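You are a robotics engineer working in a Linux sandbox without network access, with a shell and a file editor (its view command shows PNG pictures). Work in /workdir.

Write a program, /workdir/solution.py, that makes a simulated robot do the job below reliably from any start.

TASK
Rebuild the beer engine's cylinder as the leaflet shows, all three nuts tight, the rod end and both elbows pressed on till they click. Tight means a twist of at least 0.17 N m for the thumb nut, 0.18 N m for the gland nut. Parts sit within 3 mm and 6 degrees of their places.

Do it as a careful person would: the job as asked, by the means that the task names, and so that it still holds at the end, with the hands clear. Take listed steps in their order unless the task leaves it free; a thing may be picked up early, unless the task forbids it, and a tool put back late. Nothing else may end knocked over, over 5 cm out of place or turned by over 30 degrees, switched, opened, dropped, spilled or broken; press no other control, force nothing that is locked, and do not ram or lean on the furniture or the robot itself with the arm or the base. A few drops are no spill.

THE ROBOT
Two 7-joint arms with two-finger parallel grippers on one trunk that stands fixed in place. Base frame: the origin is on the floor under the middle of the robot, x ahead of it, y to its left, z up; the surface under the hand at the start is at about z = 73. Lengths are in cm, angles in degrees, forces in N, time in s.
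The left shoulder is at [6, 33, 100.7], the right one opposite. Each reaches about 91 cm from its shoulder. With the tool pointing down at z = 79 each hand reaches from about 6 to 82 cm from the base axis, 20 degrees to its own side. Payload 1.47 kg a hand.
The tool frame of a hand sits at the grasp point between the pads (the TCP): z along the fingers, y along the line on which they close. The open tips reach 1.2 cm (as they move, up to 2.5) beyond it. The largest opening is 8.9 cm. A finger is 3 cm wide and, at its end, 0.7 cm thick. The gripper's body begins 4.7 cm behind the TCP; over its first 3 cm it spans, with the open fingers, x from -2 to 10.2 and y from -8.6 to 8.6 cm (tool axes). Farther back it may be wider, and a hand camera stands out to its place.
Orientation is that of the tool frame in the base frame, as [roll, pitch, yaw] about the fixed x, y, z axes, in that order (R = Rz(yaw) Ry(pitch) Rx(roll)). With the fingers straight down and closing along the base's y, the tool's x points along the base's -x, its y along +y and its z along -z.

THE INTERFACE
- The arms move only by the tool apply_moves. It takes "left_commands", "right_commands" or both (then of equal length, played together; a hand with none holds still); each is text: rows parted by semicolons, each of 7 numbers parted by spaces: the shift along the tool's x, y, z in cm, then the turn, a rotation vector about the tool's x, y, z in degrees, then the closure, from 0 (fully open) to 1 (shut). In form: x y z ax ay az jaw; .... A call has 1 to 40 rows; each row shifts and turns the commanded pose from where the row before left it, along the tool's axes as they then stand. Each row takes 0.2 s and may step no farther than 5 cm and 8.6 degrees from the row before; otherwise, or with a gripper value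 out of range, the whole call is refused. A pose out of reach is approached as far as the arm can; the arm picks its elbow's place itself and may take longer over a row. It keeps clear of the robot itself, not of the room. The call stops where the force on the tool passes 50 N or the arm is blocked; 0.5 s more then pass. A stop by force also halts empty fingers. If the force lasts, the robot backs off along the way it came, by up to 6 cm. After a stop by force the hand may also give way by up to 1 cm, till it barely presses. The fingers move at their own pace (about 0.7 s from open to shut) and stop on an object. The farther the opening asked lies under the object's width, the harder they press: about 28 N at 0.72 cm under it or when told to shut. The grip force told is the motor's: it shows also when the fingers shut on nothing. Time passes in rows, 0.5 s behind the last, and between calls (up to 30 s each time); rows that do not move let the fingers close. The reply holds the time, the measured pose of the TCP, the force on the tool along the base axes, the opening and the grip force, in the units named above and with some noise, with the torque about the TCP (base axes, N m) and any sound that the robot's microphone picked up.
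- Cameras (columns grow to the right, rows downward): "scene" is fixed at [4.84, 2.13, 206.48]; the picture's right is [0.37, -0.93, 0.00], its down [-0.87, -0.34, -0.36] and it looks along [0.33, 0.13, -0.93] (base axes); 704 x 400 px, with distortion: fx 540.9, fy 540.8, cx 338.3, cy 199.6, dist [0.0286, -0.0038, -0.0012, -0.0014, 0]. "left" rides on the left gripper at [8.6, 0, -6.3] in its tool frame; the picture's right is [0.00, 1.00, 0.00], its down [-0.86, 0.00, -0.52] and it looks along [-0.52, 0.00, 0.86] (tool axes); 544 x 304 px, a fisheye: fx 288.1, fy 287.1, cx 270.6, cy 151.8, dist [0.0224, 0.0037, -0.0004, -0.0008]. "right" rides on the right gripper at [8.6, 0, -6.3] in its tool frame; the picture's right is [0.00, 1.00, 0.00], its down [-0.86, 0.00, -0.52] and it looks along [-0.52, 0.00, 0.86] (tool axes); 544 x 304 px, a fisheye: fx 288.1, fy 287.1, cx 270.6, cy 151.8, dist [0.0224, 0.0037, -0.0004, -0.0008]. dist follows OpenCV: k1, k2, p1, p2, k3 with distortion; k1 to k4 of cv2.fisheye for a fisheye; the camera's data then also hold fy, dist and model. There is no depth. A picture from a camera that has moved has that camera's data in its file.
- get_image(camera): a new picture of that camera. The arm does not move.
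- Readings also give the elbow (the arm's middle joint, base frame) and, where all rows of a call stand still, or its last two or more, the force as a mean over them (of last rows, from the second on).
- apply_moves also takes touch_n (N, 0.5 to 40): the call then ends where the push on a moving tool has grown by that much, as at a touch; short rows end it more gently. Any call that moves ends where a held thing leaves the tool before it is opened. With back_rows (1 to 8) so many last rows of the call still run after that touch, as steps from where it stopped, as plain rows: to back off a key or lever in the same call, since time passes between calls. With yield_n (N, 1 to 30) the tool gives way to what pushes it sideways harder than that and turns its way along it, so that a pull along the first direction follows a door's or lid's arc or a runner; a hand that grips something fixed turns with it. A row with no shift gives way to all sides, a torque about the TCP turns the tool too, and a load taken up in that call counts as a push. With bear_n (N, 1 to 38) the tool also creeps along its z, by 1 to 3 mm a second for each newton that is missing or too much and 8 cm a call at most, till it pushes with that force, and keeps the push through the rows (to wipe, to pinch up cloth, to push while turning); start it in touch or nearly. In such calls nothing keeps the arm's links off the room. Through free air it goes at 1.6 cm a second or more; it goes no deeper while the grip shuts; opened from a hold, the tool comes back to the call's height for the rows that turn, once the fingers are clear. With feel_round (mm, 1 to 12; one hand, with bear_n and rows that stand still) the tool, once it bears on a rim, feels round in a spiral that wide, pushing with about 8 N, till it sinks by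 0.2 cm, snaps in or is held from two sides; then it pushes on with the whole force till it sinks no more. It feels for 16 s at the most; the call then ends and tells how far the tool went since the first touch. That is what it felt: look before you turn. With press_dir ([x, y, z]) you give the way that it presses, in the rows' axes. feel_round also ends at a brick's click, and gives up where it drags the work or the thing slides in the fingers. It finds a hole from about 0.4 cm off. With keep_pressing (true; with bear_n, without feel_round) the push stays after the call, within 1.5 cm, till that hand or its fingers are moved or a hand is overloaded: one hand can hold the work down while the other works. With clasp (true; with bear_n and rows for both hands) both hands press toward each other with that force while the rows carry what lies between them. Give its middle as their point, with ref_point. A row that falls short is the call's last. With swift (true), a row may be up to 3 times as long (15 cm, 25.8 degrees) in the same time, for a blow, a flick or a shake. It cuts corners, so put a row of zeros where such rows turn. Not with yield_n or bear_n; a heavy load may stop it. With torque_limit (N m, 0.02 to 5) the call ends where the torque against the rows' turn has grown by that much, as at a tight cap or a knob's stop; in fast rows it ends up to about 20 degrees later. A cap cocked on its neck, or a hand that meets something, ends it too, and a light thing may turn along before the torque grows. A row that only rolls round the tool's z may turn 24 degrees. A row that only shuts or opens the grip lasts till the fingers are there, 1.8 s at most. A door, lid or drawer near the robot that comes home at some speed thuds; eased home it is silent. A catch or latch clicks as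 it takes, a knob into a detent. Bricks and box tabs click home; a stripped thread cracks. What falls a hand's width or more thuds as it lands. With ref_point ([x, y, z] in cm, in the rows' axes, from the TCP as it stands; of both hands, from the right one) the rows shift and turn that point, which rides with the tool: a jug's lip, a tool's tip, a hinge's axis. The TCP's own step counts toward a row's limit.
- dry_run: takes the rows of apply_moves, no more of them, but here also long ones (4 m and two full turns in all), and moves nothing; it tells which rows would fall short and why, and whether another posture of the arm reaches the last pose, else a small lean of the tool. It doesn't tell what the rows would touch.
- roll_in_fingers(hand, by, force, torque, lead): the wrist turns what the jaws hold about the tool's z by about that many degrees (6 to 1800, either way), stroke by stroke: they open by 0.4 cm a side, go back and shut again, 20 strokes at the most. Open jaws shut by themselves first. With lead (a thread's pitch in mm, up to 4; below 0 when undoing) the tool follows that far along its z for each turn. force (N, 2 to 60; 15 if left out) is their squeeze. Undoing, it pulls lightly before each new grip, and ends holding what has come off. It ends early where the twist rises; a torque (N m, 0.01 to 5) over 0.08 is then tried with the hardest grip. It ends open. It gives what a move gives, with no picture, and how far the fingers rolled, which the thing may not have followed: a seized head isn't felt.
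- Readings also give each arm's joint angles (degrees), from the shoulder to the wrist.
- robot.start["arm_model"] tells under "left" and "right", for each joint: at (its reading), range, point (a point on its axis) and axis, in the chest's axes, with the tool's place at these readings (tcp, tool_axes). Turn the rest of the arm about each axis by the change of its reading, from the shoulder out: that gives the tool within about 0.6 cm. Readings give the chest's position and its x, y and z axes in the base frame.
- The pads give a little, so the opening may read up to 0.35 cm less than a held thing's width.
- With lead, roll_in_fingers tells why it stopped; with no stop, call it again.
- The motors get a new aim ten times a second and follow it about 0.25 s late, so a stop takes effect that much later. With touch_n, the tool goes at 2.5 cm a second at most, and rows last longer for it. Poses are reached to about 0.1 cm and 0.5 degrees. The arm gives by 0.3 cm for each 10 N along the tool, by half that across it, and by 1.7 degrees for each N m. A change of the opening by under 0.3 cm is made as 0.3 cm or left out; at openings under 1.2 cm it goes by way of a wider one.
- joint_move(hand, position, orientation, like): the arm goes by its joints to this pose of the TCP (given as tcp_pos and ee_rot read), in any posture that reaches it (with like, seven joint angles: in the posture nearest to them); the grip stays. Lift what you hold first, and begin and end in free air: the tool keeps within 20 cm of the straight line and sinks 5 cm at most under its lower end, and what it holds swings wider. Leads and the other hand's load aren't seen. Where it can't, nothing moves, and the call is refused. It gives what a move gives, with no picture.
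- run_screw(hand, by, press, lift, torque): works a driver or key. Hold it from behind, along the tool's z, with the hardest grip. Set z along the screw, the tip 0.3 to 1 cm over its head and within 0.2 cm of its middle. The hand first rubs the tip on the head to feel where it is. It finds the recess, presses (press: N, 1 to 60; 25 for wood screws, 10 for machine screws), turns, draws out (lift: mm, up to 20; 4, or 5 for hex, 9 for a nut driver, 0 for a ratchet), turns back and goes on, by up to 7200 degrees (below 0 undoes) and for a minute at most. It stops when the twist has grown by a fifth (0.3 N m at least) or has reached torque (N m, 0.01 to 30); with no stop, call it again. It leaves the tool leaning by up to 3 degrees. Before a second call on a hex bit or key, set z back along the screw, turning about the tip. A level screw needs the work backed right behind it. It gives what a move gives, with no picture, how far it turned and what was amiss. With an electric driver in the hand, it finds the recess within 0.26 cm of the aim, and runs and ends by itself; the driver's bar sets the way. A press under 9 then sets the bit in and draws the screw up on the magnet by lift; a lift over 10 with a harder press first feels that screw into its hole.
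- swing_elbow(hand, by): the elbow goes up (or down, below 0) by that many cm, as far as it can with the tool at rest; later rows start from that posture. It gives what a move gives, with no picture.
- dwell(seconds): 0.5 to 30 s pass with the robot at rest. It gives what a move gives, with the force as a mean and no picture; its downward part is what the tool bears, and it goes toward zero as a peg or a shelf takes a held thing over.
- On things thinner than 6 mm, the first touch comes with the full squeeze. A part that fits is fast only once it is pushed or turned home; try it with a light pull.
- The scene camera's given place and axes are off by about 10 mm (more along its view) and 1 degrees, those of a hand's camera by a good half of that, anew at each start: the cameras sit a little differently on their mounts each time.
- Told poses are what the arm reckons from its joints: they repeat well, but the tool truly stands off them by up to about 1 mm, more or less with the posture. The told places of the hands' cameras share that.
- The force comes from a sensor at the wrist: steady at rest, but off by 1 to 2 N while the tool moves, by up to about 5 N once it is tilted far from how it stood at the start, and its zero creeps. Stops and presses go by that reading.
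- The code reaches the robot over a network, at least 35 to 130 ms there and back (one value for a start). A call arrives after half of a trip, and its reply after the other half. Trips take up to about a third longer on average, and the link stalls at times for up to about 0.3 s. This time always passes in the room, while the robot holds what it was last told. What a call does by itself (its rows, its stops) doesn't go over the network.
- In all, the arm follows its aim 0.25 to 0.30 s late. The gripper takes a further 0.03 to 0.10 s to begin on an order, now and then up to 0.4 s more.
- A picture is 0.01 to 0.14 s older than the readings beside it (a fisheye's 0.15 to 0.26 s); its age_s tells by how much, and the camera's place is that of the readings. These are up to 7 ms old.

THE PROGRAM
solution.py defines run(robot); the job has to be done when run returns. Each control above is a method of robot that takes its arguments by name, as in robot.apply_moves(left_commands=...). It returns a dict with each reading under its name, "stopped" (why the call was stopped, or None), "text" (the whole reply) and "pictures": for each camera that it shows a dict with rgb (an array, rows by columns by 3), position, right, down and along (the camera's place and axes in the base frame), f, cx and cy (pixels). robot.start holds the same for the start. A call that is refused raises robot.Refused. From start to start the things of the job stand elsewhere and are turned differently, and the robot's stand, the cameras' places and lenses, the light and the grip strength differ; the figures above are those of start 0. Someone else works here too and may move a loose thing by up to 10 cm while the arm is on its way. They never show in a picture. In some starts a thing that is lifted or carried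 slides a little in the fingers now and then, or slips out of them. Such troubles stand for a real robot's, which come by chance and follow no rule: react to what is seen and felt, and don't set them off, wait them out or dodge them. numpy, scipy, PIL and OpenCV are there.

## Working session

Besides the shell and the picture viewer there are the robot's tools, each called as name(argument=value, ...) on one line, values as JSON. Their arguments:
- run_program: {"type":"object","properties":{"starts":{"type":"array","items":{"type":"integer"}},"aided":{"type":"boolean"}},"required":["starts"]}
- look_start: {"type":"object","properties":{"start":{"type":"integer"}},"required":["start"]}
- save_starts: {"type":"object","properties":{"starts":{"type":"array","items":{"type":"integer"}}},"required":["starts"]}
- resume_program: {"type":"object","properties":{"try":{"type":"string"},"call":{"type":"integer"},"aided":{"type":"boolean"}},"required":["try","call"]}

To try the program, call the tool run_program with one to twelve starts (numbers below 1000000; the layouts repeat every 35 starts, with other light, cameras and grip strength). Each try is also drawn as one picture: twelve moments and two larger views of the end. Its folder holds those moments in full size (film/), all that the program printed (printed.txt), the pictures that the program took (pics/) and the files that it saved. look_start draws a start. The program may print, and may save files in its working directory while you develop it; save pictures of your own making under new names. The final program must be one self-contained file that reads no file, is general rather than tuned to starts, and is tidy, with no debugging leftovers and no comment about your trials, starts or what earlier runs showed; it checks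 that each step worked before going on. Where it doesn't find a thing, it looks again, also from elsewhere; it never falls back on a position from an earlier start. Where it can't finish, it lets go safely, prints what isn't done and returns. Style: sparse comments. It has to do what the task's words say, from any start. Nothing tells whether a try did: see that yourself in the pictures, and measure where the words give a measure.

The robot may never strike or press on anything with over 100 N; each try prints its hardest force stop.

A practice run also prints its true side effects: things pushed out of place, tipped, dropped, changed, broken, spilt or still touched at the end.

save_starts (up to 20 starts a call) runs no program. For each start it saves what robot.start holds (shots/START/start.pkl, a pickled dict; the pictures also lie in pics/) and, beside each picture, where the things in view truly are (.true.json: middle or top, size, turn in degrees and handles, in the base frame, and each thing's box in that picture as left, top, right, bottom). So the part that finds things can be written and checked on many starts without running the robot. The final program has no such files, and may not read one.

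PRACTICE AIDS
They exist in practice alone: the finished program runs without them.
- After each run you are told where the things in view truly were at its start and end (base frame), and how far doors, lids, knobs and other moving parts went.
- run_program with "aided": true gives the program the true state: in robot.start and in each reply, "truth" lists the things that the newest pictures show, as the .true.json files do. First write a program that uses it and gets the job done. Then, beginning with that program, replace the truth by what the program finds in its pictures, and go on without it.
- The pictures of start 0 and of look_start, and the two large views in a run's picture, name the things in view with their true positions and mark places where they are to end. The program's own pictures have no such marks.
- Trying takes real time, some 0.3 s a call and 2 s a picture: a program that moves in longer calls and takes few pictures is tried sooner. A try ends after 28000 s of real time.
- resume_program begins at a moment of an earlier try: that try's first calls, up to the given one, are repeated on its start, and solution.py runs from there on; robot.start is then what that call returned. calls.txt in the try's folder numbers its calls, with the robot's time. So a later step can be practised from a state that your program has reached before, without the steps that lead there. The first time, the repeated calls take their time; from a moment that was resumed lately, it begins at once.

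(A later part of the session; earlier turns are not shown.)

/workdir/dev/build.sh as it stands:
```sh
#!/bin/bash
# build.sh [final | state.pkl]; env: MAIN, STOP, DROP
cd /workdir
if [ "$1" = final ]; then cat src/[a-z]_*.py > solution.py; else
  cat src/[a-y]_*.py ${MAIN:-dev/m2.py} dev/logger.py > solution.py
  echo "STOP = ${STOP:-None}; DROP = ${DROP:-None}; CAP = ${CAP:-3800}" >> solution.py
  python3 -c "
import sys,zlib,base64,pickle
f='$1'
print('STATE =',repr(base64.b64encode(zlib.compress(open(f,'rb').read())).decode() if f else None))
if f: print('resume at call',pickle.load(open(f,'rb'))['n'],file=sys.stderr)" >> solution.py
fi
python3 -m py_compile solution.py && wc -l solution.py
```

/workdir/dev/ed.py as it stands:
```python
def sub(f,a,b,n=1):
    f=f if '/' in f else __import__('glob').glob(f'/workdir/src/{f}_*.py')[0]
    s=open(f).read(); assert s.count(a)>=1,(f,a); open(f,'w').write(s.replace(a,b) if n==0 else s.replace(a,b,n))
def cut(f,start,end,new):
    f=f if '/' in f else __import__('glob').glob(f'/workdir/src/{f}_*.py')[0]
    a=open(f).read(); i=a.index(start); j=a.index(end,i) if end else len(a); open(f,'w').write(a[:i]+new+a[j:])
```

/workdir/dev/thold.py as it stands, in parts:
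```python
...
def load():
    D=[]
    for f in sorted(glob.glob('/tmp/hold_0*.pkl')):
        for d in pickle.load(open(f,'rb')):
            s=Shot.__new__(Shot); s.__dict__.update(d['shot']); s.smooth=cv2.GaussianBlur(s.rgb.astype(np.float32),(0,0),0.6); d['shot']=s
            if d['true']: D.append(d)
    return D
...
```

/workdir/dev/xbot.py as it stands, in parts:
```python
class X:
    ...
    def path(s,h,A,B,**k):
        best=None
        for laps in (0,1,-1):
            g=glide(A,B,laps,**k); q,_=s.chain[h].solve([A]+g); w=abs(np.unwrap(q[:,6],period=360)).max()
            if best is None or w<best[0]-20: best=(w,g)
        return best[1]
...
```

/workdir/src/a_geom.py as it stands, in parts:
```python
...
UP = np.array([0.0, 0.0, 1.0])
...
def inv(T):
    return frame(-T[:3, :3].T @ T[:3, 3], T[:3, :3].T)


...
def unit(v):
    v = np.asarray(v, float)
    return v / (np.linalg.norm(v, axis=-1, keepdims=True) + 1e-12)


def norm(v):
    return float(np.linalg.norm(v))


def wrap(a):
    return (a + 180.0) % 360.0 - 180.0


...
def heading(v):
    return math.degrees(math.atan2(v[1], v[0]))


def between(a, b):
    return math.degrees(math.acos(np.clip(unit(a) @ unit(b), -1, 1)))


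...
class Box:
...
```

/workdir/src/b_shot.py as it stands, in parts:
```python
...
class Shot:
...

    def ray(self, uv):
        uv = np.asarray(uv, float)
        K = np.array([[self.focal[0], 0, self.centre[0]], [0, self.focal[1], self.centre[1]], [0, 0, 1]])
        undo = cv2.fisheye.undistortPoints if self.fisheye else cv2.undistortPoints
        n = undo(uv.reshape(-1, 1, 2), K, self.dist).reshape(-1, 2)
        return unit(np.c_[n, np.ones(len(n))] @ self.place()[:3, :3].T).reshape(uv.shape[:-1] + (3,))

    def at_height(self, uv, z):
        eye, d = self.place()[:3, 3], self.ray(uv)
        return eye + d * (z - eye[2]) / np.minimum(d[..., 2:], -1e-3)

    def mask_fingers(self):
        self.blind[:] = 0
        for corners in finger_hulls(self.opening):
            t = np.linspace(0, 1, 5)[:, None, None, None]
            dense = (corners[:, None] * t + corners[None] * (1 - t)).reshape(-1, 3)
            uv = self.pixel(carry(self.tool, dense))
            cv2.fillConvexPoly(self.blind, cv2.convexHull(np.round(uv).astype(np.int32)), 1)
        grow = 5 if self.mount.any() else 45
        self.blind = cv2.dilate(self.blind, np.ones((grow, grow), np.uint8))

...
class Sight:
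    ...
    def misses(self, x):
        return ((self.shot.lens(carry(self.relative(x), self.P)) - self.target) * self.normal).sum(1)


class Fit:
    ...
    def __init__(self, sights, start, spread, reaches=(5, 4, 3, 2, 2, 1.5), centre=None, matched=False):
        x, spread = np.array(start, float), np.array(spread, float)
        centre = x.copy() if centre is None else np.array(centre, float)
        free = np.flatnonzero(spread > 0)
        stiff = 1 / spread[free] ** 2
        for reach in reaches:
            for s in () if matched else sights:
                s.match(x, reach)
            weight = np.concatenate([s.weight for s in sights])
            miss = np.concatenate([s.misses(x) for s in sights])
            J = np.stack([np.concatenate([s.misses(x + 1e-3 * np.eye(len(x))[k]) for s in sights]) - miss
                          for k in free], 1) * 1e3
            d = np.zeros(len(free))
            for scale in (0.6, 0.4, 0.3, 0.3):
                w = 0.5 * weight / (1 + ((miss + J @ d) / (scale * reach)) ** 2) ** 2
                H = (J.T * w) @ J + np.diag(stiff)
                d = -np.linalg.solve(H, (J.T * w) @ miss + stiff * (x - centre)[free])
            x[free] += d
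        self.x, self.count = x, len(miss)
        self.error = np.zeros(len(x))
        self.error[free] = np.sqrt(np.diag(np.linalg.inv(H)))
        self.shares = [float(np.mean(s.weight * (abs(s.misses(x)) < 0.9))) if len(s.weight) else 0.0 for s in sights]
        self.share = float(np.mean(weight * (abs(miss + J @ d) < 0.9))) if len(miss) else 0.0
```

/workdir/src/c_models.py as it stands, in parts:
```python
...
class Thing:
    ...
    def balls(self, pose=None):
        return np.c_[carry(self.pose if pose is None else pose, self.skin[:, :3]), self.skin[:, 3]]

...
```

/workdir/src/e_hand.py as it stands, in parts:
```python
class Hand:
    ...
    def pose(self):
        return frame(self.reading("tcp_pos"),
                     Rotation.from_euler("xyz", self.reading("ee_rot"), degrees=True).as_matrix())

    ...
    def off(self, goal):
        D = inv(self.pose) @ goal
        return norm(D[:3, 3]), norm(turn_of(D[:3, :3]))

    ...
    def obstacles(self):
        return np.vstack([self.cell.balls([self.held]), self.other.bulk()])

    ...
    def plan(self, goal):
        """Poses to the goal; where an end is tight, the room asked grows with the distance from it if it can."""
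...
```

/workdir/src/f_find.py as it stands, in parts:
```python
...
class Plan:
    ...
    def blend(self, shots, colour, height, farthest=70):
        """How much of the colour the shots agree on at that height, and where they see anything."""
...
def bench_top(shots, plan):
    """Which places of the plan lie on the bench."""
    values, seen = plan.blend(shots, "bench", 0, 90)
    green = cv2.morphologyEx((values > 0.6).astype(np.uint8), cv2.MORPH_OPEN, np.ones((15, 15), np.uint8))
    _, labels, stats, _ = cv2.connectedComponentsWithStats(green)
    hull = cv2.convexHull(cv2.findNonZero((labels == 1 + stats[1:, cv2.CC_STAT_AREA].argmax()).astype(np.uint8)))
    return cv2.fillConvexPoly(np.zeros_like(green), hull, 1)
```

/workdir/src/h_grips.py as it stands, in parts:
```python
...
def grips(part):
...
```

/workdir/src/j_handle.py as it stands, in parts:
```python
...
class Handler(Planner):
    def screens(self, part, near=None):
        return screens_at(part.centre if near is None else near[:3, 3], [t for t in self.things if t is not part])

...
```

```bash
cd /workdir && grep -n "\.ray(\|\.error\|\.shares" src/*.py dev/logger.py; cat > /tmp/e.py <<'EOF'
import sys; sys.path.insert(0,'dev')
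from ed import *
cut('b','    def at_height(','    def mask_fingers','')
sub('b','''        self.shares = [float(np.mean(s.weight * (abs(s.misses(x)) < 0.9))) if len(s.weight) else 0.0 for s in sights]
''','')
sub('f','''    values, seen = plan.blend(shots, "bench", 0, 90)''','''    values, _ = plan.blend(shots, "bench", 0, 90)''')
EOF
python3 /tmp/e.py; awk 'length>125{print FILENAME":"FNR": "$0}' src/*.py
```

```text
src/b_shot.py:60:        eye, d = self.place()[:3, 3], self.ray(uv)
src/b_shot.py:188:        self.error = np.zeros(len(x))
src/b_shot.py:189:        self.error[free] = np.sqrt(np.diag(np.linalg.inv(H)))
src/b_shot.py:190:        self.shares = [float(np.mean(s.weight * (abs(s.misses(x)) < 0.9))) if len(s.weight) else 0.0 for s in sights]
src/c_models.py:28: TOWER = [Lathe([(3.2, 2.9), (15.1, 2.9)]), Box((-3.1, -6.3, 15.1), (3.1, 6.3, 18.3)), Box((-7, -1.5, 15.1), (-3.1, 1.5, 18.7)),
src/c_models.py:35: FURNITURE = np.array([(x, y, 48.5, 10.0) for x in (23, 32) for y in (-37, 47, 65)] + [(x, -69, 12, 16) for x in (-8, 6, 20, 34)])
src/c_models.py:56:                       [(0, 0.58), (1.2, 0.55), (1.21, -1)], rims=[(0, 0.94), (1.5, 0.94), (0, 0.6), (3.1, 0.79), (3.6, 0.4)])],
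src/e_hand.py:245:                 beside = frame(goal[:3, 3] + gap * turn((0, 0, aside)) @ unit((start - goal)[:3, 3] * (1, 1, 0)), goal[:3, :3])
src/e_hand.py:326:         room = min(self.clearance(poses, self.opening, self.obstacles(), postures).min(), poses[:, 2, 3].min() - 3.2 - self.cell.floor)
src/f_find.py:136:         terms = [(1, plate < -0.6), (-1, (plate > 1.2) & (plate < 3.5)), (0.6, block < -0.4), (-0.6, (block > 1) & (block < 3))]
src/h_grips.py:89:         for yaw, roll, pitch in product((0, 180), (0, 20, -20), (20, -20, 32, -32, 45, -41, 60)) if abs(pose[2, 2]) < 0.7 else ():
src/i_plan.py:116:         score = np.minimum(room, 10) + np.minimum(inside, 10) / 2 - abs(far - 50).min(0) / 3 - np.maximum(far - 66, 0).max(0) / 2
src/i_plan.py:123:             hinders = any(p.planned.hindered(part.balls(self.base.pose @ spot), 2) for p in self.parts if p.planned and p is not part)
src/i_plan.py:210:         handy = any(self.takes(hand, part, grip, [part.pose])[0][0] > 0.9 for grip in grips(part) + more for hand in self.workers)
src/j_handle.py:89:         near = [p for p in self.parts if p.loose and p is not part and p.pose is not None and norm(p.centre - part.centre) < 5]
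src/j_handle.py:175:             slid = max((fitted(0, 0, play, (10, 8, 6, 4, 3, 2, 2, 1.5), yaw) for yaw in range(-24, 25, 3)), key=lambda f: f.share)
src/j_handle.py:183:             best = max([f for f in fits if f.count > 0.6 * best.count and f.merit > least], key=lambda f: f.merit, default=best)
src/j_handle.py:420:             fits = [judged_fit(shots, part, T, (play, 0.4, 3, 8), reaches=(8, 6, 4, 3, 2, 2, 1.5), screens=self.screens(part))
src/j_handle.py:443:             return off is not None and abs(off[2, 3]) < play and norm(off[:2, 3]) < 0.3 and between(off[:3, 2], UP) < 5 + 8 * play
src/j_handle.py:458:             tools = [hand.base @ Grip(opening, point, yaw, pitch, (-1.4 * np.sign(pitch), 0)).pose for yaw in range(0, 360, 15)]
src/k_nuts.py:41:         gone = by + wrap(heading(self.pose(self.roll + by, 0)[:3, 1]) - heading(self.hand.pose[:3, 1])) * bool(reply["stopped"])
src/k_nuts.py:53:             reply = self.advance(self.span - self.roll - 9 * (self.strokes % 3 == 1) - 18 * (self.strokes % 3 == 2), torque_limit=0.3)
src/l_job.py:131:         nuts = sorted((p for p in self.parts if p.name == "thumb nut"), key=lambda p: -carry(inv(self.base.pose), p.centre)[1])
src/l_job.py:187:         return seat_at(face - STEM + 0.05, [face], x=x, host=host, force=6, allows=lambda grip: grip.low(np.eye(4)) > STEM + 0.1)
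```

```bash
cd /workdir && cat > /tmp/e.py <<'EOF'
import sys,glob,ast; sys.path.insert(0,'dev')
from ed import *
cut('b','    def ray(','    def mask_fingers','')
sub('b','''        self.error = np.zeros(len(x))
        self.error[free] = np.sqrt(np.diag(np.linalg.inv(H)))
''','')
def dump(): return ast.dump(ast.parse(''.join(open(f).read() for f in sorted(glob.glob('src/[a-z]_*.py')))))
before=dump()
def brk(f,a,b,n): sub(f,a+' '+b,a+'\n'+' '*n+b)
brk('c','(3.1, 6.3, 18.3)),','Box((-7',9)
brk('c','for y in (-37, 47, 65)]','+ [(x, -69',21)
brk('c','(1.2, 0.55), (1.21, -1)],','rims=[(0, 0.94)',22)
brk('e','unit((start - goal)[:3, 3] * (1, 1, 0)),','goal[:3, :3])',31)
brk('e','self.obstacles(), postures).min(),','poses[:, 2, 3].min()',19)
brk('f','(plate < 3.5)),','(0.6, block',17)
brk('i','np.minimum(inside, 10) / 2 - abs(far - 50).min(0) / 3','- np.maximum(far - 66, 0).max(0) / 2',17)
sub('i','score = np.minimum(room, 10)','score = (np.minimum(room, 10)'); sub('i','.max(0) / 2\n','.max(0) / 2)\n')
brk('i','part.balls(self.base.pose @ spot), 2)','for p in self.parts',26)
brk('i','[part.pose])[0][0] > 0.9','for grip in grips(part) + more',20)
brk('j','if p.loose and p is not part and p.pose is not None','and norm(p.centre - part.centre) < 5]',16)
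brk('j','for yaw in range(-24, 25, 3)),','key=lambda f: f.share)',23)
brk('j','and f.merit > least],','key=lambda f: f.merit',23)
brk('j','(play, 0.4, 3, 8), reaches=(8, 6, 4, 3, 2, 2, 1.5),','screens=self.screens(part))',31)
sub('j','screens=self.screens(part))\n                    for T in starts]','screens=self.screens(part)) for T in starts]')
sub('j','return off is not None and abs(off[2, 3]) < play and norm(off[:2, 3]) < 0.3 and between(off[:3, 2], UP) < 5 + 8 * play',
 'return (off is not None and abs(off[2, 3]) < play and norm(off[:2, 3]) < 0.3\n                    and between(off[:3, 2], UP) < 5 + 8 * play)')
brk('j','(-1.4 * np.sign(pitch), 0)).pose','for yaw in range(0, 360, 15)]',21)
brk('k','- 18 * (self.strokes % 3 == 2),','torque_limit=0.3)',33)
brk('l','if p.name == "thumb nut"),','key=lambda p: -carry',22)
brk('l','x=x, host=host, force=6,','allows=lambda',23)
assert dump()==before
sub('k','''        gone = by + wrap(heading(self.pose(self.roll + by, 0)[:3, 1]) - heading(self.hand.pose[:3, 1])) * bool(reply["stopped"])
''','''        lag = wrap(heading(self.pose(self.roll + by, 0)[:3, 1]) - heading(self.hand.pose[:3, 1]))
        gone = by + lag * bool(reply["stopped"])
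''')
sub('h','''        for yaw, roll, pitch in product((0, 180), (0, 20, -20), (20, -20, 32, -32, 45, -41, 60)) if abs(pose[2, 2]) < 0.7 else ():
''','''        if abs(pose[2, 2]) >= 0.7:
            continue
        for yaw, roll, pitch in product((0, 180), (0, 20, -20), (20, -20, 32, -32, 45, -41, 60)):
''')
EOF
python3 /tmp/e.py; awk 'length>125{print FILENAME":"FNR": "$0}' src/*.py; sed -n 1,85p src/c_models.py; bash dev/build.sh final; cp -r src dev/keep/v40
```

```text
# ---------------------------------------------------------------- the things of the job
# The bottom end's frame lies on the bench under the cylinder's axis, with the IN tab toward -x.

BENCH = 73.0
SEAT, FLOOR, TIE_TOP, TIE_APART = 3.05, 3.2, 17.65, 5.0
INLET_X, OUTLET_X = -5.82, -4.6
BARREL_TALL, TOP_THICK, BOSS_TOP, PISTON_TALL = 11.75, 1.3, 4.3, 21.0
STEM, BLOCK_TOP, BLOCK_X = 1.07, 2.2, -19.97


def tube(tall, outer, inner):
    return [Lathe([(0, outer), (tall, outer)], [(0, inner), (tall, inner)])]


def elbow(stem):
    return [Lathe([(0, stem - 0.1), (0.15, stem), (STEM, stem), (STEM + 0.01, 0.89), (3.12, 0.89), (3.29, 0.72)],
                  rims=[(0, stem - 0.1), (STEM + 0.01, 0.89), (3.29, 0.72)]),
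            Lathe([(0.8, 0.47), (1.95, 0.47), (2.38, 0.36)], at=shift(z=2.5) @ spin(y=-90), rims=[(2.38, 0.36)])]


BOTTOM_END = [Box((-8.65, -7.9, 0), (6.3, 7.9, 0.55)), Box((-3.75, -6.27, 0.55), (3.75, 6.27, SEAT)),
              Box((-7.4, -1.6, 0.55), (-3.75, 1.6, SEAT)), Mouth(INLET_X, 0, SEAT, 0.66), Mouth(0, 0, SEAT, 0.52),
              *[Lathe([(SEAT, 0.28), (TIE_TOP, 0.28)], at=shift(y=y)) for y in (-TIE_APART, TIE_APART)]]
BLOCK = [Box((-2.25, -8, 0), (2.25, 8, BLOCK_TOP)), Mouth(0, 0, BLOCK_TOP, 0.65),
         Mouth(0, 6, BLOCK_TOP, 0.5), Mouth(0, -6, BLOCK_TOP, 0.5)]
TOWER = [Lathe([(3.2, 2.9), (15.1, 2.9)]), Box((-3.1, -6.3, 15.1), (3.1, 6.3, 18.3)),
         Box((-7, -1.5, 15.1), (-3.1, 1.5, 18.7)),
         Lathe([(18.3, 1.7), (20.4, 1.7), (20.41, 0.5), (24.2, 0.5)])]
LEAFLET = [Box((0, -21.15, 0), (0.05, 21.15, 30))]
LEAFLET_LEAN = 28.4

# The wall behind the bench, and generous balls round its lamps and round the side table.
WALL = 39.0
FURNITURE = np.array([(x, y, 48.5, 10.0) for x in (23, 32) for y in (-37, 47, 65)]
                     + [(x, -69, 12, 16) for x in (-8, 6, 20, 34)])
LONG = ("piston", "barrel")
SHAPES = {
    "barrel seal": tube(0.62, 2.94, 2.48),
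    "inlet valve": [Lathe([(0, 0.42), (1.35, 0.42), (1.36, 0.95), (1.55, 1.15), (1.65, 1.12), (1.66, 0.71),
                           (2.75, 0.71), (2.86, 0.6)], rims=[(0, 0.42), (1.55, 1.15), (2.8, 0.68)])],
    "barrel": [Lathe([(0, 2.42), (0.6, 2.42), (0.61, 2.69), (11.08, 2.69), (11.09, 2.42), (BARREL_TALL, 2.42)],
                     [(0, 2.2), (BARREL_TALL, 2.2)])],
    "piston": [Lathe([(0, 2.02), (2.65, 2.02), (2.66, 0.5), (20.82, 0.5), (PISTON_TALL, 0.33)])],
    "piston flap": [Lathe([(0, 1.3), (0.1, 1.67), (0.7, 1.67)], [(0, 0.58), (0.7, 0.58)],
                          rims=[(0.1, 1.67), (0.7, 1.67), (0.1, 0.58), (0.7, 0.58)])],
    "top end": [Box((-3.1, -6.3, 0), (3.1, 6.3, TOP_THICK)), Box((-6, -1.5, 0), (-3.1, 1.5, TOP_THICK)),
                Mouth(OUTLET_X, 0, TOP_THICK, 0.5), Mouth(0, TIE_APART, TOP_THICK, 0.35),
                Mouth(0, -TIE_APART, TOP_THICK, 0.35), Mouth(0, 0, BOSS_TOP, 0.97),
                Lathe([(TOP_THICK, 1.28), (BOSS_TOP, 1.28)])],
    "thumb nut": [Lathe([(0, 0.87), (0.4, 0.87), (0.41, 1.23), (1.63, 1.23), (1.78, 1.12)], [(0, 0.32), (1.78, 0.32)],
                        rims=[(0, 0.87), (0.41, 1.23), (1.72, 1.17), (1.78, 0.32)])],
    "rod seal": tube(1.0, 0.88, 0.58),
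    "gland nut": [Lathe([(0, 1.68), (1.85, 1.68), (1.98, 1.6)], [(0, 1.3), (1.5, 1.3), (1.51, 0.57), (1.98, 0.57)],
                        rims=[(0, 1.68), (1.92, 1.64), (1.98, 0.57)])],
    "rod end": [Lathe([(0, 0.94), (1.5, 0.94), (1.9, 0.46), (2.25, 0.46), (2.6, 0.79), (3.1, 0.79), (3.6, 0.4)],
                      [(0, 0.58), (1.2, 0.55), (1.21, -1)],
                      rims=[(0, 0.94), (1.5, 0.94), (0, 0.6), (3.1, 0.79), (3.6, 0.4)])],
    "inlet elbow": elbow(0.6),
    "outlet elbow": elbow(0.44),
}


def skin(solids, gap=0.6):
    """Balls (x, y, z, radius) that stand for the solids in checks of clearance."""
    balls = []
    for s in solids:
        if isinstance(s, Box):
            ticks = [np.linspace(a, b, max(2, round((b - a) / gap / 1.3) + 1)) for a, b in zip(s.low, s.high)]
            P = np.stack(np.meshgrid(*ticks), -1).reshape(-1, 3)
            P = P[((P == s.low) | (P == s.high)).any(1)]
            balls.append(np.c_[P, np.zeros(len(P))])
        elif isinstance(s, Lathe):
            z0, z1 = s.outline[[0, -1], 0]
            heights = np.r_[np.linspace(z0, z1, int((z1 - z0) / gap) + 2), s.outline[1:-1, 0]]
            for z in np.unique(heights.round(2)):
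                r = np.interp(z, *s.outline.T)
                if r < 0.52 and z0 + r < z < z1 - r:
                    P = np.array([[0, 0, z, r]])
                else:
                    a = np.linspace(0, 2 * np.pi, max(6, int(6.3 * r / gap)), endpoint=False)
                    P = np.stack([r * np.cos(a), r * np.sin(a), z + 0 * a, 0 * a], 1)
                balls.append(np.c_[carry(s.at, P[:, :3]), P[:, 3]])
    return np.vstack(balls)
2993 solution.py
```

run_program(starts=[3010,3011,3012,3013,3014,3015,3016,3017,3018,3019,3020,3021], aided=false)

```text
start 3010: the program ran to its end; ended at 1500 s after 871 calls; force stops 0; side effects: none; picture: runs/049_start3010/film.png
truly, at the start (base frame, cm): inlet valve middle [47.2, 40.0, 74.4], turned -147.0 degrees; barrel seal middle [41.7, 14.6, 73.3], turned 73.0 degrees; barrel seal middle [57.6, 29.6, 73.3], turned -148.0 degrees; cylinder barrel middle [51.0, 47.3, 78.9], turned 37.0 degrees; piston middle [47.3, 28.6, 83.5], turned -165.0 degrees; piston flap middle [65.4, 31.6, 73.4], turned -110.0 degrees; top end middle [64.4, -8.3, 75.2], turned -97.0 degrees; rod seal middle [41.6, 36.3, 73.5], turned -23.0 degrees; thumb nut middle [52.0, -2.4, 73.9], turned -12.0 degrees; thumb nut middle [67.3, 16.7, 73.9], turned -175.0 degrees; gland nut middle [39.5, -9.5, 74.0], turned -113.0 degrees; rod end middle [42.1, 7.8, 73.9], turned 0.0 degrees; inlet elbow middle [40.5, -18.8, 73.7], turned -121.0 degrees; outlet elbow middle [31.6, 30.3, 73.7], turned 5.0 degrees
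truly, at the end (base frame, cm): barrel seal middle [55.9, 12.0, 76.5], turned -1.0 degrees; cylinder barrel middle [56.0, 12.0, 82.2], turned -38.0 degrees; piston middle [55.9, 12.1, 86.7], turned 164.0 degrees; top end middle [54.4, 12.0, 90.3], turned -90.0 degrees; thumb nut middle [55.8, 7.0, 90.4], turned -88.0 degrees; thumb nut middle [55.8, 17.0, 90.4], turned -126.0 degrees; gland nut middle [55.8, 12.0, 92.4], turned -105.0 degrees; rod end middle [55.9, 12.1, 97.9], turned 75.0 degrees; inlet elbow middle [49.2, 12.0, 76.8], turned -88.0 degrees; outlet elbow middle [50.5, 12.0, 90.1], turned -89.0 degrees; blue stopper middle [46.3, -58.5, 76.4], turned 90.0 degrees; red stopper middle [46.3, -64.5, 76.4], turned 90.0 degrees; red decanter middle [55.3, -61.0, 79.7], turned 90.0 degrees
The cylinder is rebuilt.

start 3011: the program ran to its end; ended at 1607 s after 916 calls; force stops 0; side effects: none; picture: runs/049_start3011/film.png
truly, at the start (base frame, cm): inlet valve middle [44.7, 12.3, 74.4], turned -113.0 degrees; barrel seal middle [39.6, 33.7, 73.3], turned -111.0 degrees; barrel seal middle [44.5, 46.1, 73.3], turned -141.0 degrees; cylinder barrel middle [73.3, 16.9, 78.9], turned 74.0 degrees; piston middle [60.2, 34.0, 83.5], turned -117.0 degrees; piston flap middle [54.7, 48.2, 73.4], turned 40.0 degrees; top end middle [71.4, -4.6, 75.2], turned -89.0 degrees; rod seal middle [54.7, 40.1, 73.5], turned -126.0 degrees; thumb nut middle [53.8, 1.5, 73.9], turned 150.0 degrees; thumb nut middle [76.6, 10.5, 73.9], turned -164.0 degrees; gland nut middle [60.6, 0.8, 74.0], turned 48.0 degrees; rod end middle [46.1, 24.4, 73.9], turned 153.0 degrees; inlet elbow middle [57.9, -6.4, 73.7], turned 35.0 degrees; outlet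 elbow middle [44.8, 41.3, 73.7], turned 155.0 degrees
truly, at the end (base frame, cm): barrel seal middle [60.8, 17.0, 76.5], turned 160.0 degrees; cylinder barrel middle [60.8, 16.9, 82.1], turned 28.0 degrees; piston middle [60.9, 17.0, 86.7], turned -121.0 degrees; top end middle [59.4, 17.0, 90.3], turned -90.0 degrees; thumb nut middle [60.8, 22.0, 90.4], turned -139.0 degrees; thumb nut middle [60.8, 12.0, 90.4], turned -154.0 degrees; gland nut middle [60.9, 17.0, 92.4], turned 86.0 degrees; rod end middle [60.9, 17.0, 97.8], turned 164.0 degrees; inlet elbow middle [54.2, 17.0, 76.8], turned -88.0 degrees; outlet elbow middle [55.5, 17.0, 90.1], turned -89.0 degrees; blue stopper middle [51.3, -53.5, 76.4], turned 90.0 degrees; red stopper middle [51.3, -59.5, 76.4], turned 90.0 degrees
gland_nut: the gland nut has left the fingers
outlet_elbow: the outlet elbow has left the fingers
The cylinder is rebuilt.

start 3012: the program ran to its end; ended at 1344 s after 763 calls; force stops 0; side effects: none; picture: runs/049_start3012/film.png
truly, at the start (base frame, cm): inlet valve middle [55.7, -53.2, 74.4], turned -31.0 degrees; barrel seal middle [68.4, -28.6, 73.3], turned -131.0 degrees; barrel seal middle [83.9, -29.0, 73.3], turned 157.0 degrees; cylinder barrel middle [67.7, -2.0, 78.9], turned 38.0 degrees; piston middle [58.6, -14.7, 83.5], turned -4.0 degrees; piston flap middle [66.1, -51.8, 73.4], turned 79.0 degrees; top end middle [39.6, -52.5, 75.2], turned -137.0 degrees; rod seal middle [60.5, -25.8, 73.5], turned 96.0 degrees; thumb nut middle [64.6, -58.1, 73.9], turned -115.0 degrees; thumb nut middle [34.0, -45.0, 73.9], turned -118.0 degrees; gland nut middle [55.7, -23.1, 74.0], turned -48.0 degrees; rod end middle [55.0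, -61.4, 73.9], turned -92.0 degrees; inlet elbow middle [38.6, -36.8, 73.7], turned 166.0 degrees; outlet elbow middle [23.2, -45.6, 73.7], turned 4.0 degrees
truly, at the end (base frame, cm): inlet valve middle [58.5, -41.6, 76.3], turned 14.0 degrees; barrel seal middle [58.6, -41.6, 76.6], turned -87.0 degrees; cylinder barrel middle [58.6, -41.6, 82.1], turned 24.0 degrees; piston middle [58.6, -41.6, 86.7], turned -36.0 degrees; piston flap middle [58.7, -41.6, 79.4], turned -50.0 degrees; top end middle [57.6, -40.6, 90.3], turned -135.0 degrees; rod seal middle [58.6, -41.7, 92.5], turned 84.0 degrees; thumb nut middle [62.1, -38.1, 90.4], turned 46.0 degrees; thumb nut middle [55.0, -45.1, 90.4], turned -76.0 degrees; gland nut middle [58.6, -41.7, 92.4], turned -90.0 degrees; rod end middle [58.6, -41.6, 97.8], turned -90.0 degrees; inlet elbow middle [53.9, -37.0, 76.8], turned -135.0 degrees; outlet elbow middle [54.8, -37.9, 90.1], turned -135.0 degrees
The cylinder is rebuilt.

start 3013: the program ran to its end; ended at 1416 s after 783 calls; force stops 0; side effects: none; picture: runs/049_start3013/film.png
truly, at the start (base frame, cm): inlet valve middle [47.4, -0.5, 75.0], turned 146.0 degrees; barrel seal middle [47.5, 8.5, 73.3], turned -67.0 degrees; barrel seal middle [38.1, 25.1, 73.3], turned 81.0 degrees; cylinder barrel middle [62.2, 28.1, 78.9], turned 26.0 degrees; piston middle [63.7, -2.4, 83.5], turned -145.0 degrees; piston flap middle [29.8, 5.4, 73.4], turned 6.0 degrees; top end middle [58.1, -26.2, 75.2], turned -110.0 degrees; rod seal middle [65.6, 8.1, 73.5], turned 85.0 degrees; thumb nut middle [60.6, -13.5, 73.9], turned -75.0 degrees; thumb nut middle [38.5, -19.5, 73.9], turned 151.0 degrees; gland nut middle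 [39.7, -26.9, 74.0], turned 27.0 degrees; rod end middle [40.8, -35.5, 73.9], turned -149.0 degrees; inlet elbow middle [45.8, -19.7, 73.7], turned 33.0 degrees; outlet elbow middle [27.1, 5.7, 74.2], turned 170.0 degrees
truly, at the end (base frame, cm): barrel seal middle [50.8, -8.0, 76.5], turned -127.0 degrees; cylinder barrel middle [50.9, -7.9, 82.1], turned -50.0 degrees; piston middle [50.9, -7.9, 86.7], turned -145.0 degrees; top end middle [49.4, -8.0, 90.3], turned -90.0 degrees; thumb nut middle [50.8, -3.0, 90.4], turned 98.0 degrees; thumb nut middle [50.8, -13.0, 90.4], turned 91.0 degrees; gland nut middle [50.9, -8.0, 92.4], turned 40.0 degrees; rod end middle [50.9, -7.9, 97.8], turned 166.0 degrees; inlet elbow middle [44.3, -8.0, 76.8], turned -91.0 degrees; outlet elbow middle [45.5, -8.0, 90.1], turned -90.0 degrees
The cylinder is rebuilt.

start 3014: the program ran to its end; ended at 1593 s after 837 calls; force stops 0; side effects: none; picture: runs/049_start3014/film.png
truly, at the start (base frame, cm): inlet valve middle [48.8, -31.8, 74.4], turned 110.0 degrees; barrel seal middle [47.5, 11.3, 73.3], turned -67.0 degrees; barrel seal middle [60.0, 32.8, 73.3], turned -138.0 degrees; cylinder barrel middle [49.0, 37.6, 78.9], turned 39.0 degrees; piston middle [64.7, 16.0, 83.5], turned -22.0 degrees; piston flap middle [53.1, 20.4, 73.4], turned -9.0 degrees; top end middle [70.1, -21.6, 75.2], turned 77.0 degrees; rod seal middle [52.6, 26.3, 73.5], turned 135.0 degrees; thumb nut middle [49.0, -20.8, 73.9], turned 12.0 degrees; thumb nut middle [58.4, -18.0, 73.9], turned -140.0 degrees; gland nut middle [65.4, 7.7, 74.0], turned 80.0 degrees; rod end middle [52.3, -15.4, 73.9], turned -47.0 degrees; inlet elbow middle [56.1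, -33.6, 73.7], turned -49.0 degrees; outlet elbow middle [54.0, 3.0, 74.3], turned -78.0 degrees
truly, at the end (base frame, cm): barrel seal middle [60.8, -3.0, 76.5], turned -126.0 degrees; cylinder barrel middle [60.9, -3.1, 82.1], turned -35.0 degrees; piston middle [60.9, -3.1, 86.7], turned -33.0 degrees; top end middle [59.4, -3.0, 90.3], turned -90.0 degrees; thumb nut middle [60.8, -8.0, 90.4], turned 70.0 degrees; thumb nut middle [60.8, 2.0, 90.4], turned 51.0 degrees; gland nut middle [60.9, -3.0, 92.4], turned 116.0 degrees; rod end middle [60.9, -3.1, 97.8], turned 122.0 degrees; inlet elbow middle [54.3, -3.0, 76.8], turned -92.0 degrees; outlet elbow middle [55.5, -3.0, 90.1], turned -90.0 degrees
barrel: the barrel has left the fingers
The cylinder is rebuilt.

start 3015: the program ran to its end; ended at 2102 s after 1107 calls; force stops 0; side effects: none; picture: runs/049_start3015/film.png
truly, at the start (base frame, cm): inlet valve middle [74.5, 24.5, 74.4], turned 147.0 degrees; barrel seal middle [53.2, 1.2, 73.3], turned 34.0 degrees; barrel seal middle [55.0, 12.0, 73.3], turned 84.0 degrees; cylinder barrel middle [77.2, 17.0, 78.9], turned 148.0 degrees; piston middle [67.1, 28.1, 83.5], turned -30.0 degrees; piston flap middle [76.7, -15.0, 73.4], turned -152.0 degrees; top end middle [61.1, -21.5, 75.2], turned 148.0 degrees; rod seal middle [61.9, 15.2, 73.5], turned -5.0 degrees; thumb nut middle [47.9, -20.9, 73.9], turned 154.0 degrees; thumb nut middle [46.2, -16.2, 73.9], turned 99.0 degrees; gland nut middle [47.4, -28.0, 74.0], turned -171.0 degrees; rod end middle [52.1, -9.3, 73.9], turned -128.0 degrees; inlet elbow middle [65.4, 16.5, 73.7], turned 163.0 degrees; outlet elbow middle [72.0, 11.3, 73.7], turned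 104.0 degrees
truly, at the end (base frame, cm): barrel seal middle [65.9, -3.1, 76.5], turned -24.0 degrees; cylinder barrel middle [65.9, -3.1, 82.1], turned 154.0 degrees; piston middle [65.9, -3.0, 86.7], turned -60.0 degrees; piston flap middle [65.9, -3.1, 79.4], turned -106.0 degrees; top end middle [64.4, -3.0, 90.3], turned -90.0 degrees; thumb nut middle [65.8, -8.0, 90.4], turned -153.0 degrees; thumb nut middle [65.8, 2.0, 90.4], turned -179.0 degrees; gland nut middle [65.9, -3.0, 92.4], turned 153.0 degrees; rod end middle [65.9, -3.0, 97.8], turned -105.0 degrees; inlet elbow middle [59.3, -3.0, 76.8], turned -89.0 degrees; outlet elbow middle [60.5, -3.0, 90.1], turned -90.0 degrees
barrel: the barrel does not go in
rod_end: the rod end has left the fingers
The cylinder is rebuilt.

start 3016: the program ran to its end; ended at 1649 s after 880 calls; force stops 0; side effects: none; picture: runs/049_start3016/film.png
truly, at the start (base frame, cm): inlet valve middle [47.3, 42.9, 74.4], turned -122.0 degrees; barrel seal middle [57.7, -3.4, 73.3], turned 21.0 degrees; barrel seal middle [47.5, 34.1, 73.3], turned 35.0 degrees; cylinder barrel middle [70.3, 23.1, 78.9], turned 165.0 degrees; piston middle [66.3, 34.3, 83.5], turned -59.0 degrees; piston flap middle [78.5, 32.7, 73.4], turned -165.0 degrees; top end middle [75.1, -0.3, 75.2], turned -169.0 degrees; rod seal middle [79.7, 21.5, 73.5], turned 61.0 degrees; thumb nut middle [50.4, -3.7, 73.9], turned 68.0 degrees; thumb nut middle [52.9, 16.8, 73.9], turned 118.0 degrees; gland nut middle [51.2, 24.6, 74.0], turned -52.0 degrees; rod end middle [59.3, -14.2, 73.9], turned -92.0 degrees; inlet elbow middle [77.9, 20.3, 73.7], turned -37.0 degrees; outlet elbow middle [74.1, 13.5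, 73.7], turned 160.0 degrees
truly, at the end (base frame, cm): barrel seal middle [65.9, 12.1, 76.5], turned -39.0 degrees; cylinder barrel middle [65.9, 12.1, 82.1], turned 106.0 degrees; piston middle [65.8, 12.0, 86.7], turned -75.0 degrees; top end middle [64.4, 12.0, 90.3], turned -90.0 degrees; thumb nut middle [65.8, 7.0, 90.4], turned -14.0 degrees; thumb nut middle [65.8, 17.0, 90.4], turned -133.0 degrees; gland nut middle [65.9, 12.0, 92.4], turned -100.0 degrees; rod end middle [65.8, 12.0, 97.8], turned 150.0 degrees; inlet elbow middle [59.2, 12.0, 76.8], turned -88.0 degrees; outlet elbow middle [60.5, 12.0, 90.1], turned -90.0 degrees
The cylinder is rebuilt.

start 3017: the program ran to its end; ended at 1717 s after 923 calls; force stops 0; side effects: none; picture: runs/049_start3017/film.png
truly, at the start (base frame, cm): inlet valve middle [47.7, 28.3, 74.4], turned 89.0 degrees; barrel seal middle [62.5, 46.2, 73.3], turned -163.0 degrees; barrel seal middle [64.3, 34.3, 73.3], turned -176.0 degrees; cylinder barrel middle [54.6, 22.5, 78.9], turned 75.0 degrees; piston middle [47.1, 10.7, 83.5], turned 85.0 degrees; piston flap middle [42.6, 32.9, 73.4], turned 177.0 degrees; top end middle [68.0, -2.3, 75.2], turned -107.0 degrees; rod seal middle [66.4, 25.4, 73.5], turned 70.0 degrees; thumb nut middle [48.3, -12.9, 73.9], turned 124.0 degrees; thumb nut middle [71.1, 14.8, 73.9], turned 76.0 degrees; gland nut middle [39.0, -3.9, 74.0], turned 128.0 degrees; rod end middle [49.9, -6.4, 73.9], turned -137.0 degrees; inlet elbow middle [71.8, 22.7, 73.7], turned 124.0 degrees; outlet elbow middle [51.2, 1.5, 73.7], turned -34.0 degrees
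truly, at the end (base frame, cm): barrel seal middle [60.8, 12.0, 76.5], turned 134.0 degrees; cylinder barrel middle [60.8, 11.9, 82.1], turned -85.0 degrees; piston middle [60.8, 11.9, 86.7], turned -29.0 degrees; piston flap middle [60.8, 12.0, 79.4], turned 61.0 degrees; top end middle [59.4, 12.0, 90.3], turned -90.0 degrees; thumb nut middle [60.8, 7.0, 90.4], turned 56.0 degrees; thumb nut middle [60.8, 17.0, 90.4], turned -140.0 degrees; gland nut middle [60.9, 12.0, 92.4], turned 150.0 degrees; rod end middle [60.8, 11.9, 97.8], turned 90.0 degrees; inlet elbow middle [54.2, 12.0, 76.8], turned -88.0 degrees; outlet elbow middle [55.5, 12.0, 90.1], turned -88.0 degrees; blue stopper middle [51.3, -58.5, 76.4], turned 90.0 degrees; red stopper middle [51.3, -64.5, 76.4], turned 90.0 degrees
barrel: the barrel has left the fingers
piston: the piston has left the fingers
The cylinder is rebuilt.

start 3018: the program ran to its end; ended at 1703 s after 917 calls; force stops 0; side effects: none; picture: runs/049_start3018/film.png
truly, at the start (base frame, cm): inlet valve middle [47.9, 17.5, 74.4], turned 31.0 degrees; barrel seal middle [54.1, 35.6, 73.3], turned 137.0 degrees; barrel seal middle [50.0, 24.8, 73.3], turned 38.0 degrees; cylinder barrel middle [66.6, 39.6, 78.9], turned -30.0 degrees; piston middle [45.4, 37.1, 83.5], turned -91.0 degrees; piston flap middle [42.3, 30.4, 73.4], turned -167.0 degrees; top end middle [65.6, -5.6, 75.2], turned -54.0 degrees; rod seal middle [54.3, 42.2, 73.5], turned 87.0 degrees; thumb nut middle [54.7, -15.2, 73.9], turned -69.0 degrees; thumb nut middle [36.6, 1.0, 73.9], turned -15.0 degrees; gland nut middle [43.3, -3.7, 74.0], turned -149.0 degrees; rod end middle [53.3, -0.9, 73.9], turned -52.0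 degrees; inlet elbow middle [67.8, 19.5, 73.9], turned 58.0 degrees; outlet elbow middle [36.2, -8.4, 73.7], turned -86.0 degrees
truly, at the end (base frame, cm): barrel seal middle [60.9, 12.0, 76.5], turned -51.0 degrees; piston middle [60.9, 12.0, 86.7], turned -109.0 degrees; top end middle [59.4, 12.0, 90.3], turned -90.0 degrees; thumb nut middle [60.8, 7.0, 90.4], turned -144.0 degrees; thumb nut middle [60.8, 17.0, 90.4], turned 38.0 degrees; gland nut middle [60.9, 12.0, 92.4], turned -129.0 degrees; rod end middle [60.9, 12.0, 97.8], turned 150.0 degrees; inlet elbow middle [54.2, 12.0, 76.8], turned -90.0 degrees; outlet elbow middle [55.5, 12.0, 90.1], turned -90.0 degrees; blue stopper middle [51.3, -58.5, 76.4], turned 90.0 degrees; red stopper middle [51.3, -64.5, 76.4], turned 90.0 degrees
barrel: the barrel has left the fingers
The cylinder is rebuilt.

start 3019: the program ran to its end; ended at 1619 s after 859 calls; force stops 0; side effects: none; picture: runs/049_start3019/film.png
truly, at the start (base frame, cm): inlet valve middle [52.4, 32.2, 74.4], turned 177.0 degrees; barrel seal middle [68.6, 27.5, 73.3], turned 130.0 degrees; barrel seal middle [54.6, 25.3, 73.3], turned -157.0 degrees; cylinder barrel middle [77.7, 26.5, 78.9], turned -81.0 degrees; piston middle [68.2, 47.5, 83.5], turned 180.0 degrees; piston flap middle [54.1, 8.9, 73.4], turned -68.0 degrees; top end middle [58.5, -7.0, 75.2], turned -110.0 degrees; rod seal middle [76.9, 32.8, 73.5], turned 118.0 degrees; thumb nut middle [43.7, -1.0, 73.9], turned 174.0 degrees; thumb nut middle [46.7, -14.4, 73.9], turned -128.0 degrees; gland nut middle [70.9, -6.2, 74.0], turned -43.0 degrees; rod end middle [45.5, -5.4, 73.9], turned 170.0 degrees; inlet elbow middle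 [41.0, 38.5, 73.7], turned -176.0 degrees; outlet elbow middle [75.8, 16.7, 73.7], turned -45.0 degrees
truly, at the end (base frame, cm): barrel seal middle [65.8, 12.0, 76.5], turned 7.0 degrees; cylinder barrel middle [65.8, 12.1, 82.1], turned -172.0 degrees; piston middle [65.9, 12.0, 86.7], turned 149.0 degrees; top end middle [64.4, 12.0, 90.3], turned -90.0 degrees; thumb nut middle [65.8, 17.0, 90.4], turned -82.0 degrees; thumb nut middle [65.8, 7.0, 90.4], turned 153.0 degrees; gland nut middle [65.9, 12.0, 92.4], turned -38.0 degrees; rod end middle [65.9, 12.0, 97.8], turned 150.0 degrees; inlet elbow middle [59.2, 12.0, 76.8], turned -90.0 degrees; outlet elbow middle [60.5, 12.0, 90.1], turned -89.0 degrees
The cylinder is rebuilt.

start 3020: the program ran to its end; ended at 1572 s after 836 calls; force stops 0; side effects: none; picture: runs/049_start3020/film.png
truly, at the start (base frame, cm): inlet valve middle [52.0, 16.9, 74.4], turned 132.0 degrees; barrel seal middle [36.2, 34.8, 73.3], turned -23.0 degrees; barrel seal middle [47.4, 25.7, 73.3], turned -82.0 degrees; cylinder barrel middle [56.3, 29.2, 78.9], turned -68.0 degrees; piston middle [59.7, 18.9, 83.5], turned 103.0 degrees; piston flap middle [56.1, 7.4, 73.4], turned -14.0 degrees; top end middle [56.5, -18.6, 75.2], turned -172.0 degrees; rod seal middle [69.6, -2.0, 73.5], turned 39.0 degrees; thumb nut middle [42.4, -7.8, 73.9], turned 64.0 degrees; thumb nut middle [68.3, -12.8, 73.9], turned -138.0 degrees; gland nut middle [33.3, -23.5, 74.0], turned -118.0 degrees; rod end middle [44.2, -14.9, 73.9], turned 161.0 degrees; inlet elbow middle [42.6, -22.8, 73.7], turned 126.0 degrees; outlet elbow middle [58.6, 7.6, 73.9], turned 56.0 degrees
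truly, at the end (base frame, cm): barrel seal middle [55.8, -3.0, 76.5], turned -83.0 degrees; cylinder barrel middle [55.9, -2.9, 82.1], turned -129.0 degrees; piston middle [55.9, -3.0, 86.7], turned 87.0 degrees; top end middle [54.4, -3.0, 90.3], turned -90.0 degrees; thumb nut middle [55.8, 2.0, 90.4], turned 115.0 degrees; thumb nut middle [55.8, -8.0, 90.4], turned -92.0 degrees; gland nut middle [55.9, -3.0, 92.4], turned -99.0 degrees; rod end middle [55.9, -3.0, 97.9], turned -150.0 degrees; inlet elbow middle [49.3, -3.0, 76.8], turned -88.0 degrees; outlet elbow middle [50.5, -3.0, 90.1], turned -89.0 degrees
The cylinder is rebuilt.

start 3021: the program ran to its end; ended at 1437 s after 791 calls; force stops 0; side effects: none; picture: runs/049_start3021/film.png
truly, at the start (base frame, cm): inlet valve middle [58.1, 36.8, 74.4], turned 73.0 degrees; barrel seal middle [52.3, 14.9, 73.3], turned 146.0 degrees; barrel seal middle [56.9, 28.8, 73.3], turned -103.0 degrees; cylinder barrel middle [64.3, 20.2, 78.9], turned 161.0 degrees; piston middle [67.3, 36.1, 83.5], turned -77.0 degrees; piston flap middle [65.6, 28.1, 73.4], turned 8.0 degrees; top end middle [64.9, -12.7, 75.2], turned 126.0 degrees; rod seal middle [77.7, 40.3, 73.5], turned -87.0 degrees; thumb nut middle [52.5, -7.9, 73.9], turned 65.0 degrees; thumb nut middle [49.1, -19.4, 73.9], turned 109.0 degrees; gland nut middle [51.3, 4.5, 74.0], turned -133.0 degrees; rod end middle [44.0, -8.3, 73.9], turned -57.0 degrees; inlet elbow middle [51.1, 19.4, 73.7], turned -115.0 degrees; outlet elbow middle [44.8, -12.6, 73.7], turned -14.0 degrees
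truly, at the end (base frame, cm): barrel seal middle [65.8, 7.0, 76.6], turned 56.0 degrees; cylinder barrel middle [65.9, 7.0, 82.1], turned 131.0 degrees; piston middle [65.9, 7.0, 86.7], turned -107.0 degrees; piston flap middle [65.9, 6.9, 79.4], turned 44.0 degrees; top end middle [64.4, 7.1, 90.3], turned -90.0 degrees; thumb nut middle [65.8, 12.0, 90.4], turned 152.0 degrees; thumb nut middle [65.8, 2.0, 90.4], turned 36.0 degrees; gland nut middle [65.9, 7.0, 92.4], turned 7.0 degrees; rod end middle [65.9, 7.0, 97.8], turned 150.0 degrees; inlet elbow middle [59.2, 7.0, 76.8], turned -91.0 degrees; outlet elbow middle [60.5, 7.0, 90.1], turned -87.0 degrees
The cylinder is rebuilt.
```

View /workdir/runs/049_start3018/film.png

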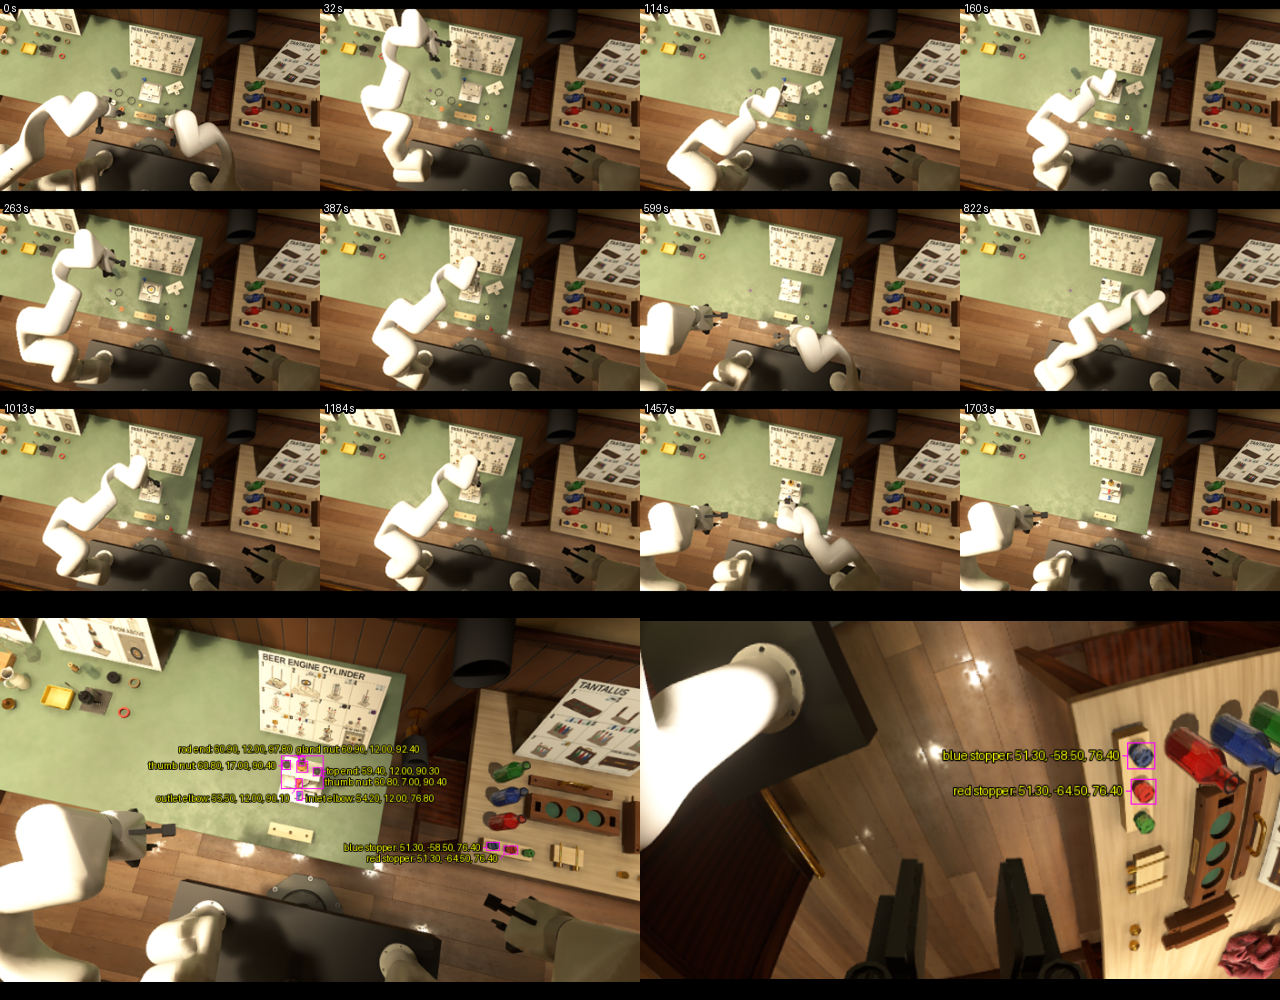

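```bash
cd /workdir; ls runs/049_start3018 runs/049_start3018/film; ls runs/049_start3018/pics | wc -l; ls runs/049_start3018/pics | tail -5; sed -n '500,506p' runs/049_start3018/calls.txt | cut -c1-300; df -h /workdir | tail -1
```

```text
runs/049_start3018:
calls.txt
film
film.png
pics
printed.txt
solution.py

runs/049_start3018/film:
00_0s.png
01_32s.png
02_114s.png
03_160s.png
04_263s.png
05_387s.png
06_599s.png
07_822s.png
08_1013s.png
09_1184s.png
10_1457s.png
11_1703s.png
288
950_right.png
956_right.json
956_right.png
975_right.json
975_right.png
500 943.0 s apply_moves
501 945.4 s apply_moves
502 947.1 s apply_moves
503 950.1 s apply_moves
504 951.7 s apply_moves
505 954.2 s apply_moves
506 955.9 s apply_moves
/dev/vda        252G   14G   68G  17% /
```

```bash
cd /workdir && cat runs/049_start3018/pics/975_right.json | head -c 700; echo; cat > dev/ends.py <<'EOF'
import sys,glob,json,cv2,numpy as np
pre=sys.argv[1]; tiles=[]
def proj(c,P):
    R=np.stack([c['right'],c['down'],c['along']]); Q=R@(np.array(P)-c['position'])
    r=np.hypot(*Q[:2]); t=np.arctan2(r,Q[2]); return np.array([c['cx'],c['cy']])+c['f']*t*Q[:2]/r, np.linalg.norm(Q)
xy=eval(sys.argv[2])
for d,p in zip(sorted(glob.glob(f'runs/{pre}_start*')),xy):
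    fs=sorted(glob.glob(d+'/pics/*.json'),key=lambda f:int(f.split('/')[-1].split('_')[0]))
    best=None
    for f in fs[-45:]:
        c=json.load(open(f))
        if 'scene' in f: continue
        uv,dist=proj(c,(*p,83)); el=np.degrees(np.arcsin((c['position'][2]-83)/dist))
        if 60<uv[0]<484 and 50<uv[1]<254:
            s=el+dist*0.7
            if best is None or s<best[0]: best=(s,f,uv,dist)
    s,f,uv,dist=best; im=cv2.imread(f[:-4]+'png'); h=int(288*13/dist)
    im=cv2.getRectSubPix(im,(2*h,2*h),tuple(map(float,uv)))
    im=np.ascontiguousarray(cv2.resize(im,(440,440),interpolation=cv2.INTER_CUBIC)[::-1,::-1])
    cv2.putText(im,d[-4:]+' '+f.split('/')[-1][:-5],(4,16),0,0.5,(0,255,255),1); tiles.append(im)
while len(tiles)%4: tiles.append(0*tiles[0])
cv2.imwrite('/tmp/m.png',np.vstack([np.hstack(tiles[i:i+4]) for i in range(0,len(tiles),4)]))
EOF
python3 dev/ends.py 049 "[(55.9,12),(60.9,17),(58.6,-41.6),(50.9,-8),(60.9,-3),(65.9,-3),(65.9,12),(60.9,12),(60.9,12),(65.9,12),(55.9,-3),(65.9,7)]"
```

```text
{"position": [45.53, 20.99, 98.78], "right": [0.4957, 0.8685, -0.0039], "down": [0.1059, -0.0561, 0.9928], "along": [0.862, -0.4926, -0.1197], "f": 288.1, "cx": 270.6, "cy": 151.8, "fy": 287.1, "dist": [0.0224, 0.0037, -0.0004, -0.0008], "model": "fisheye", "age_s": 0.174}
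```

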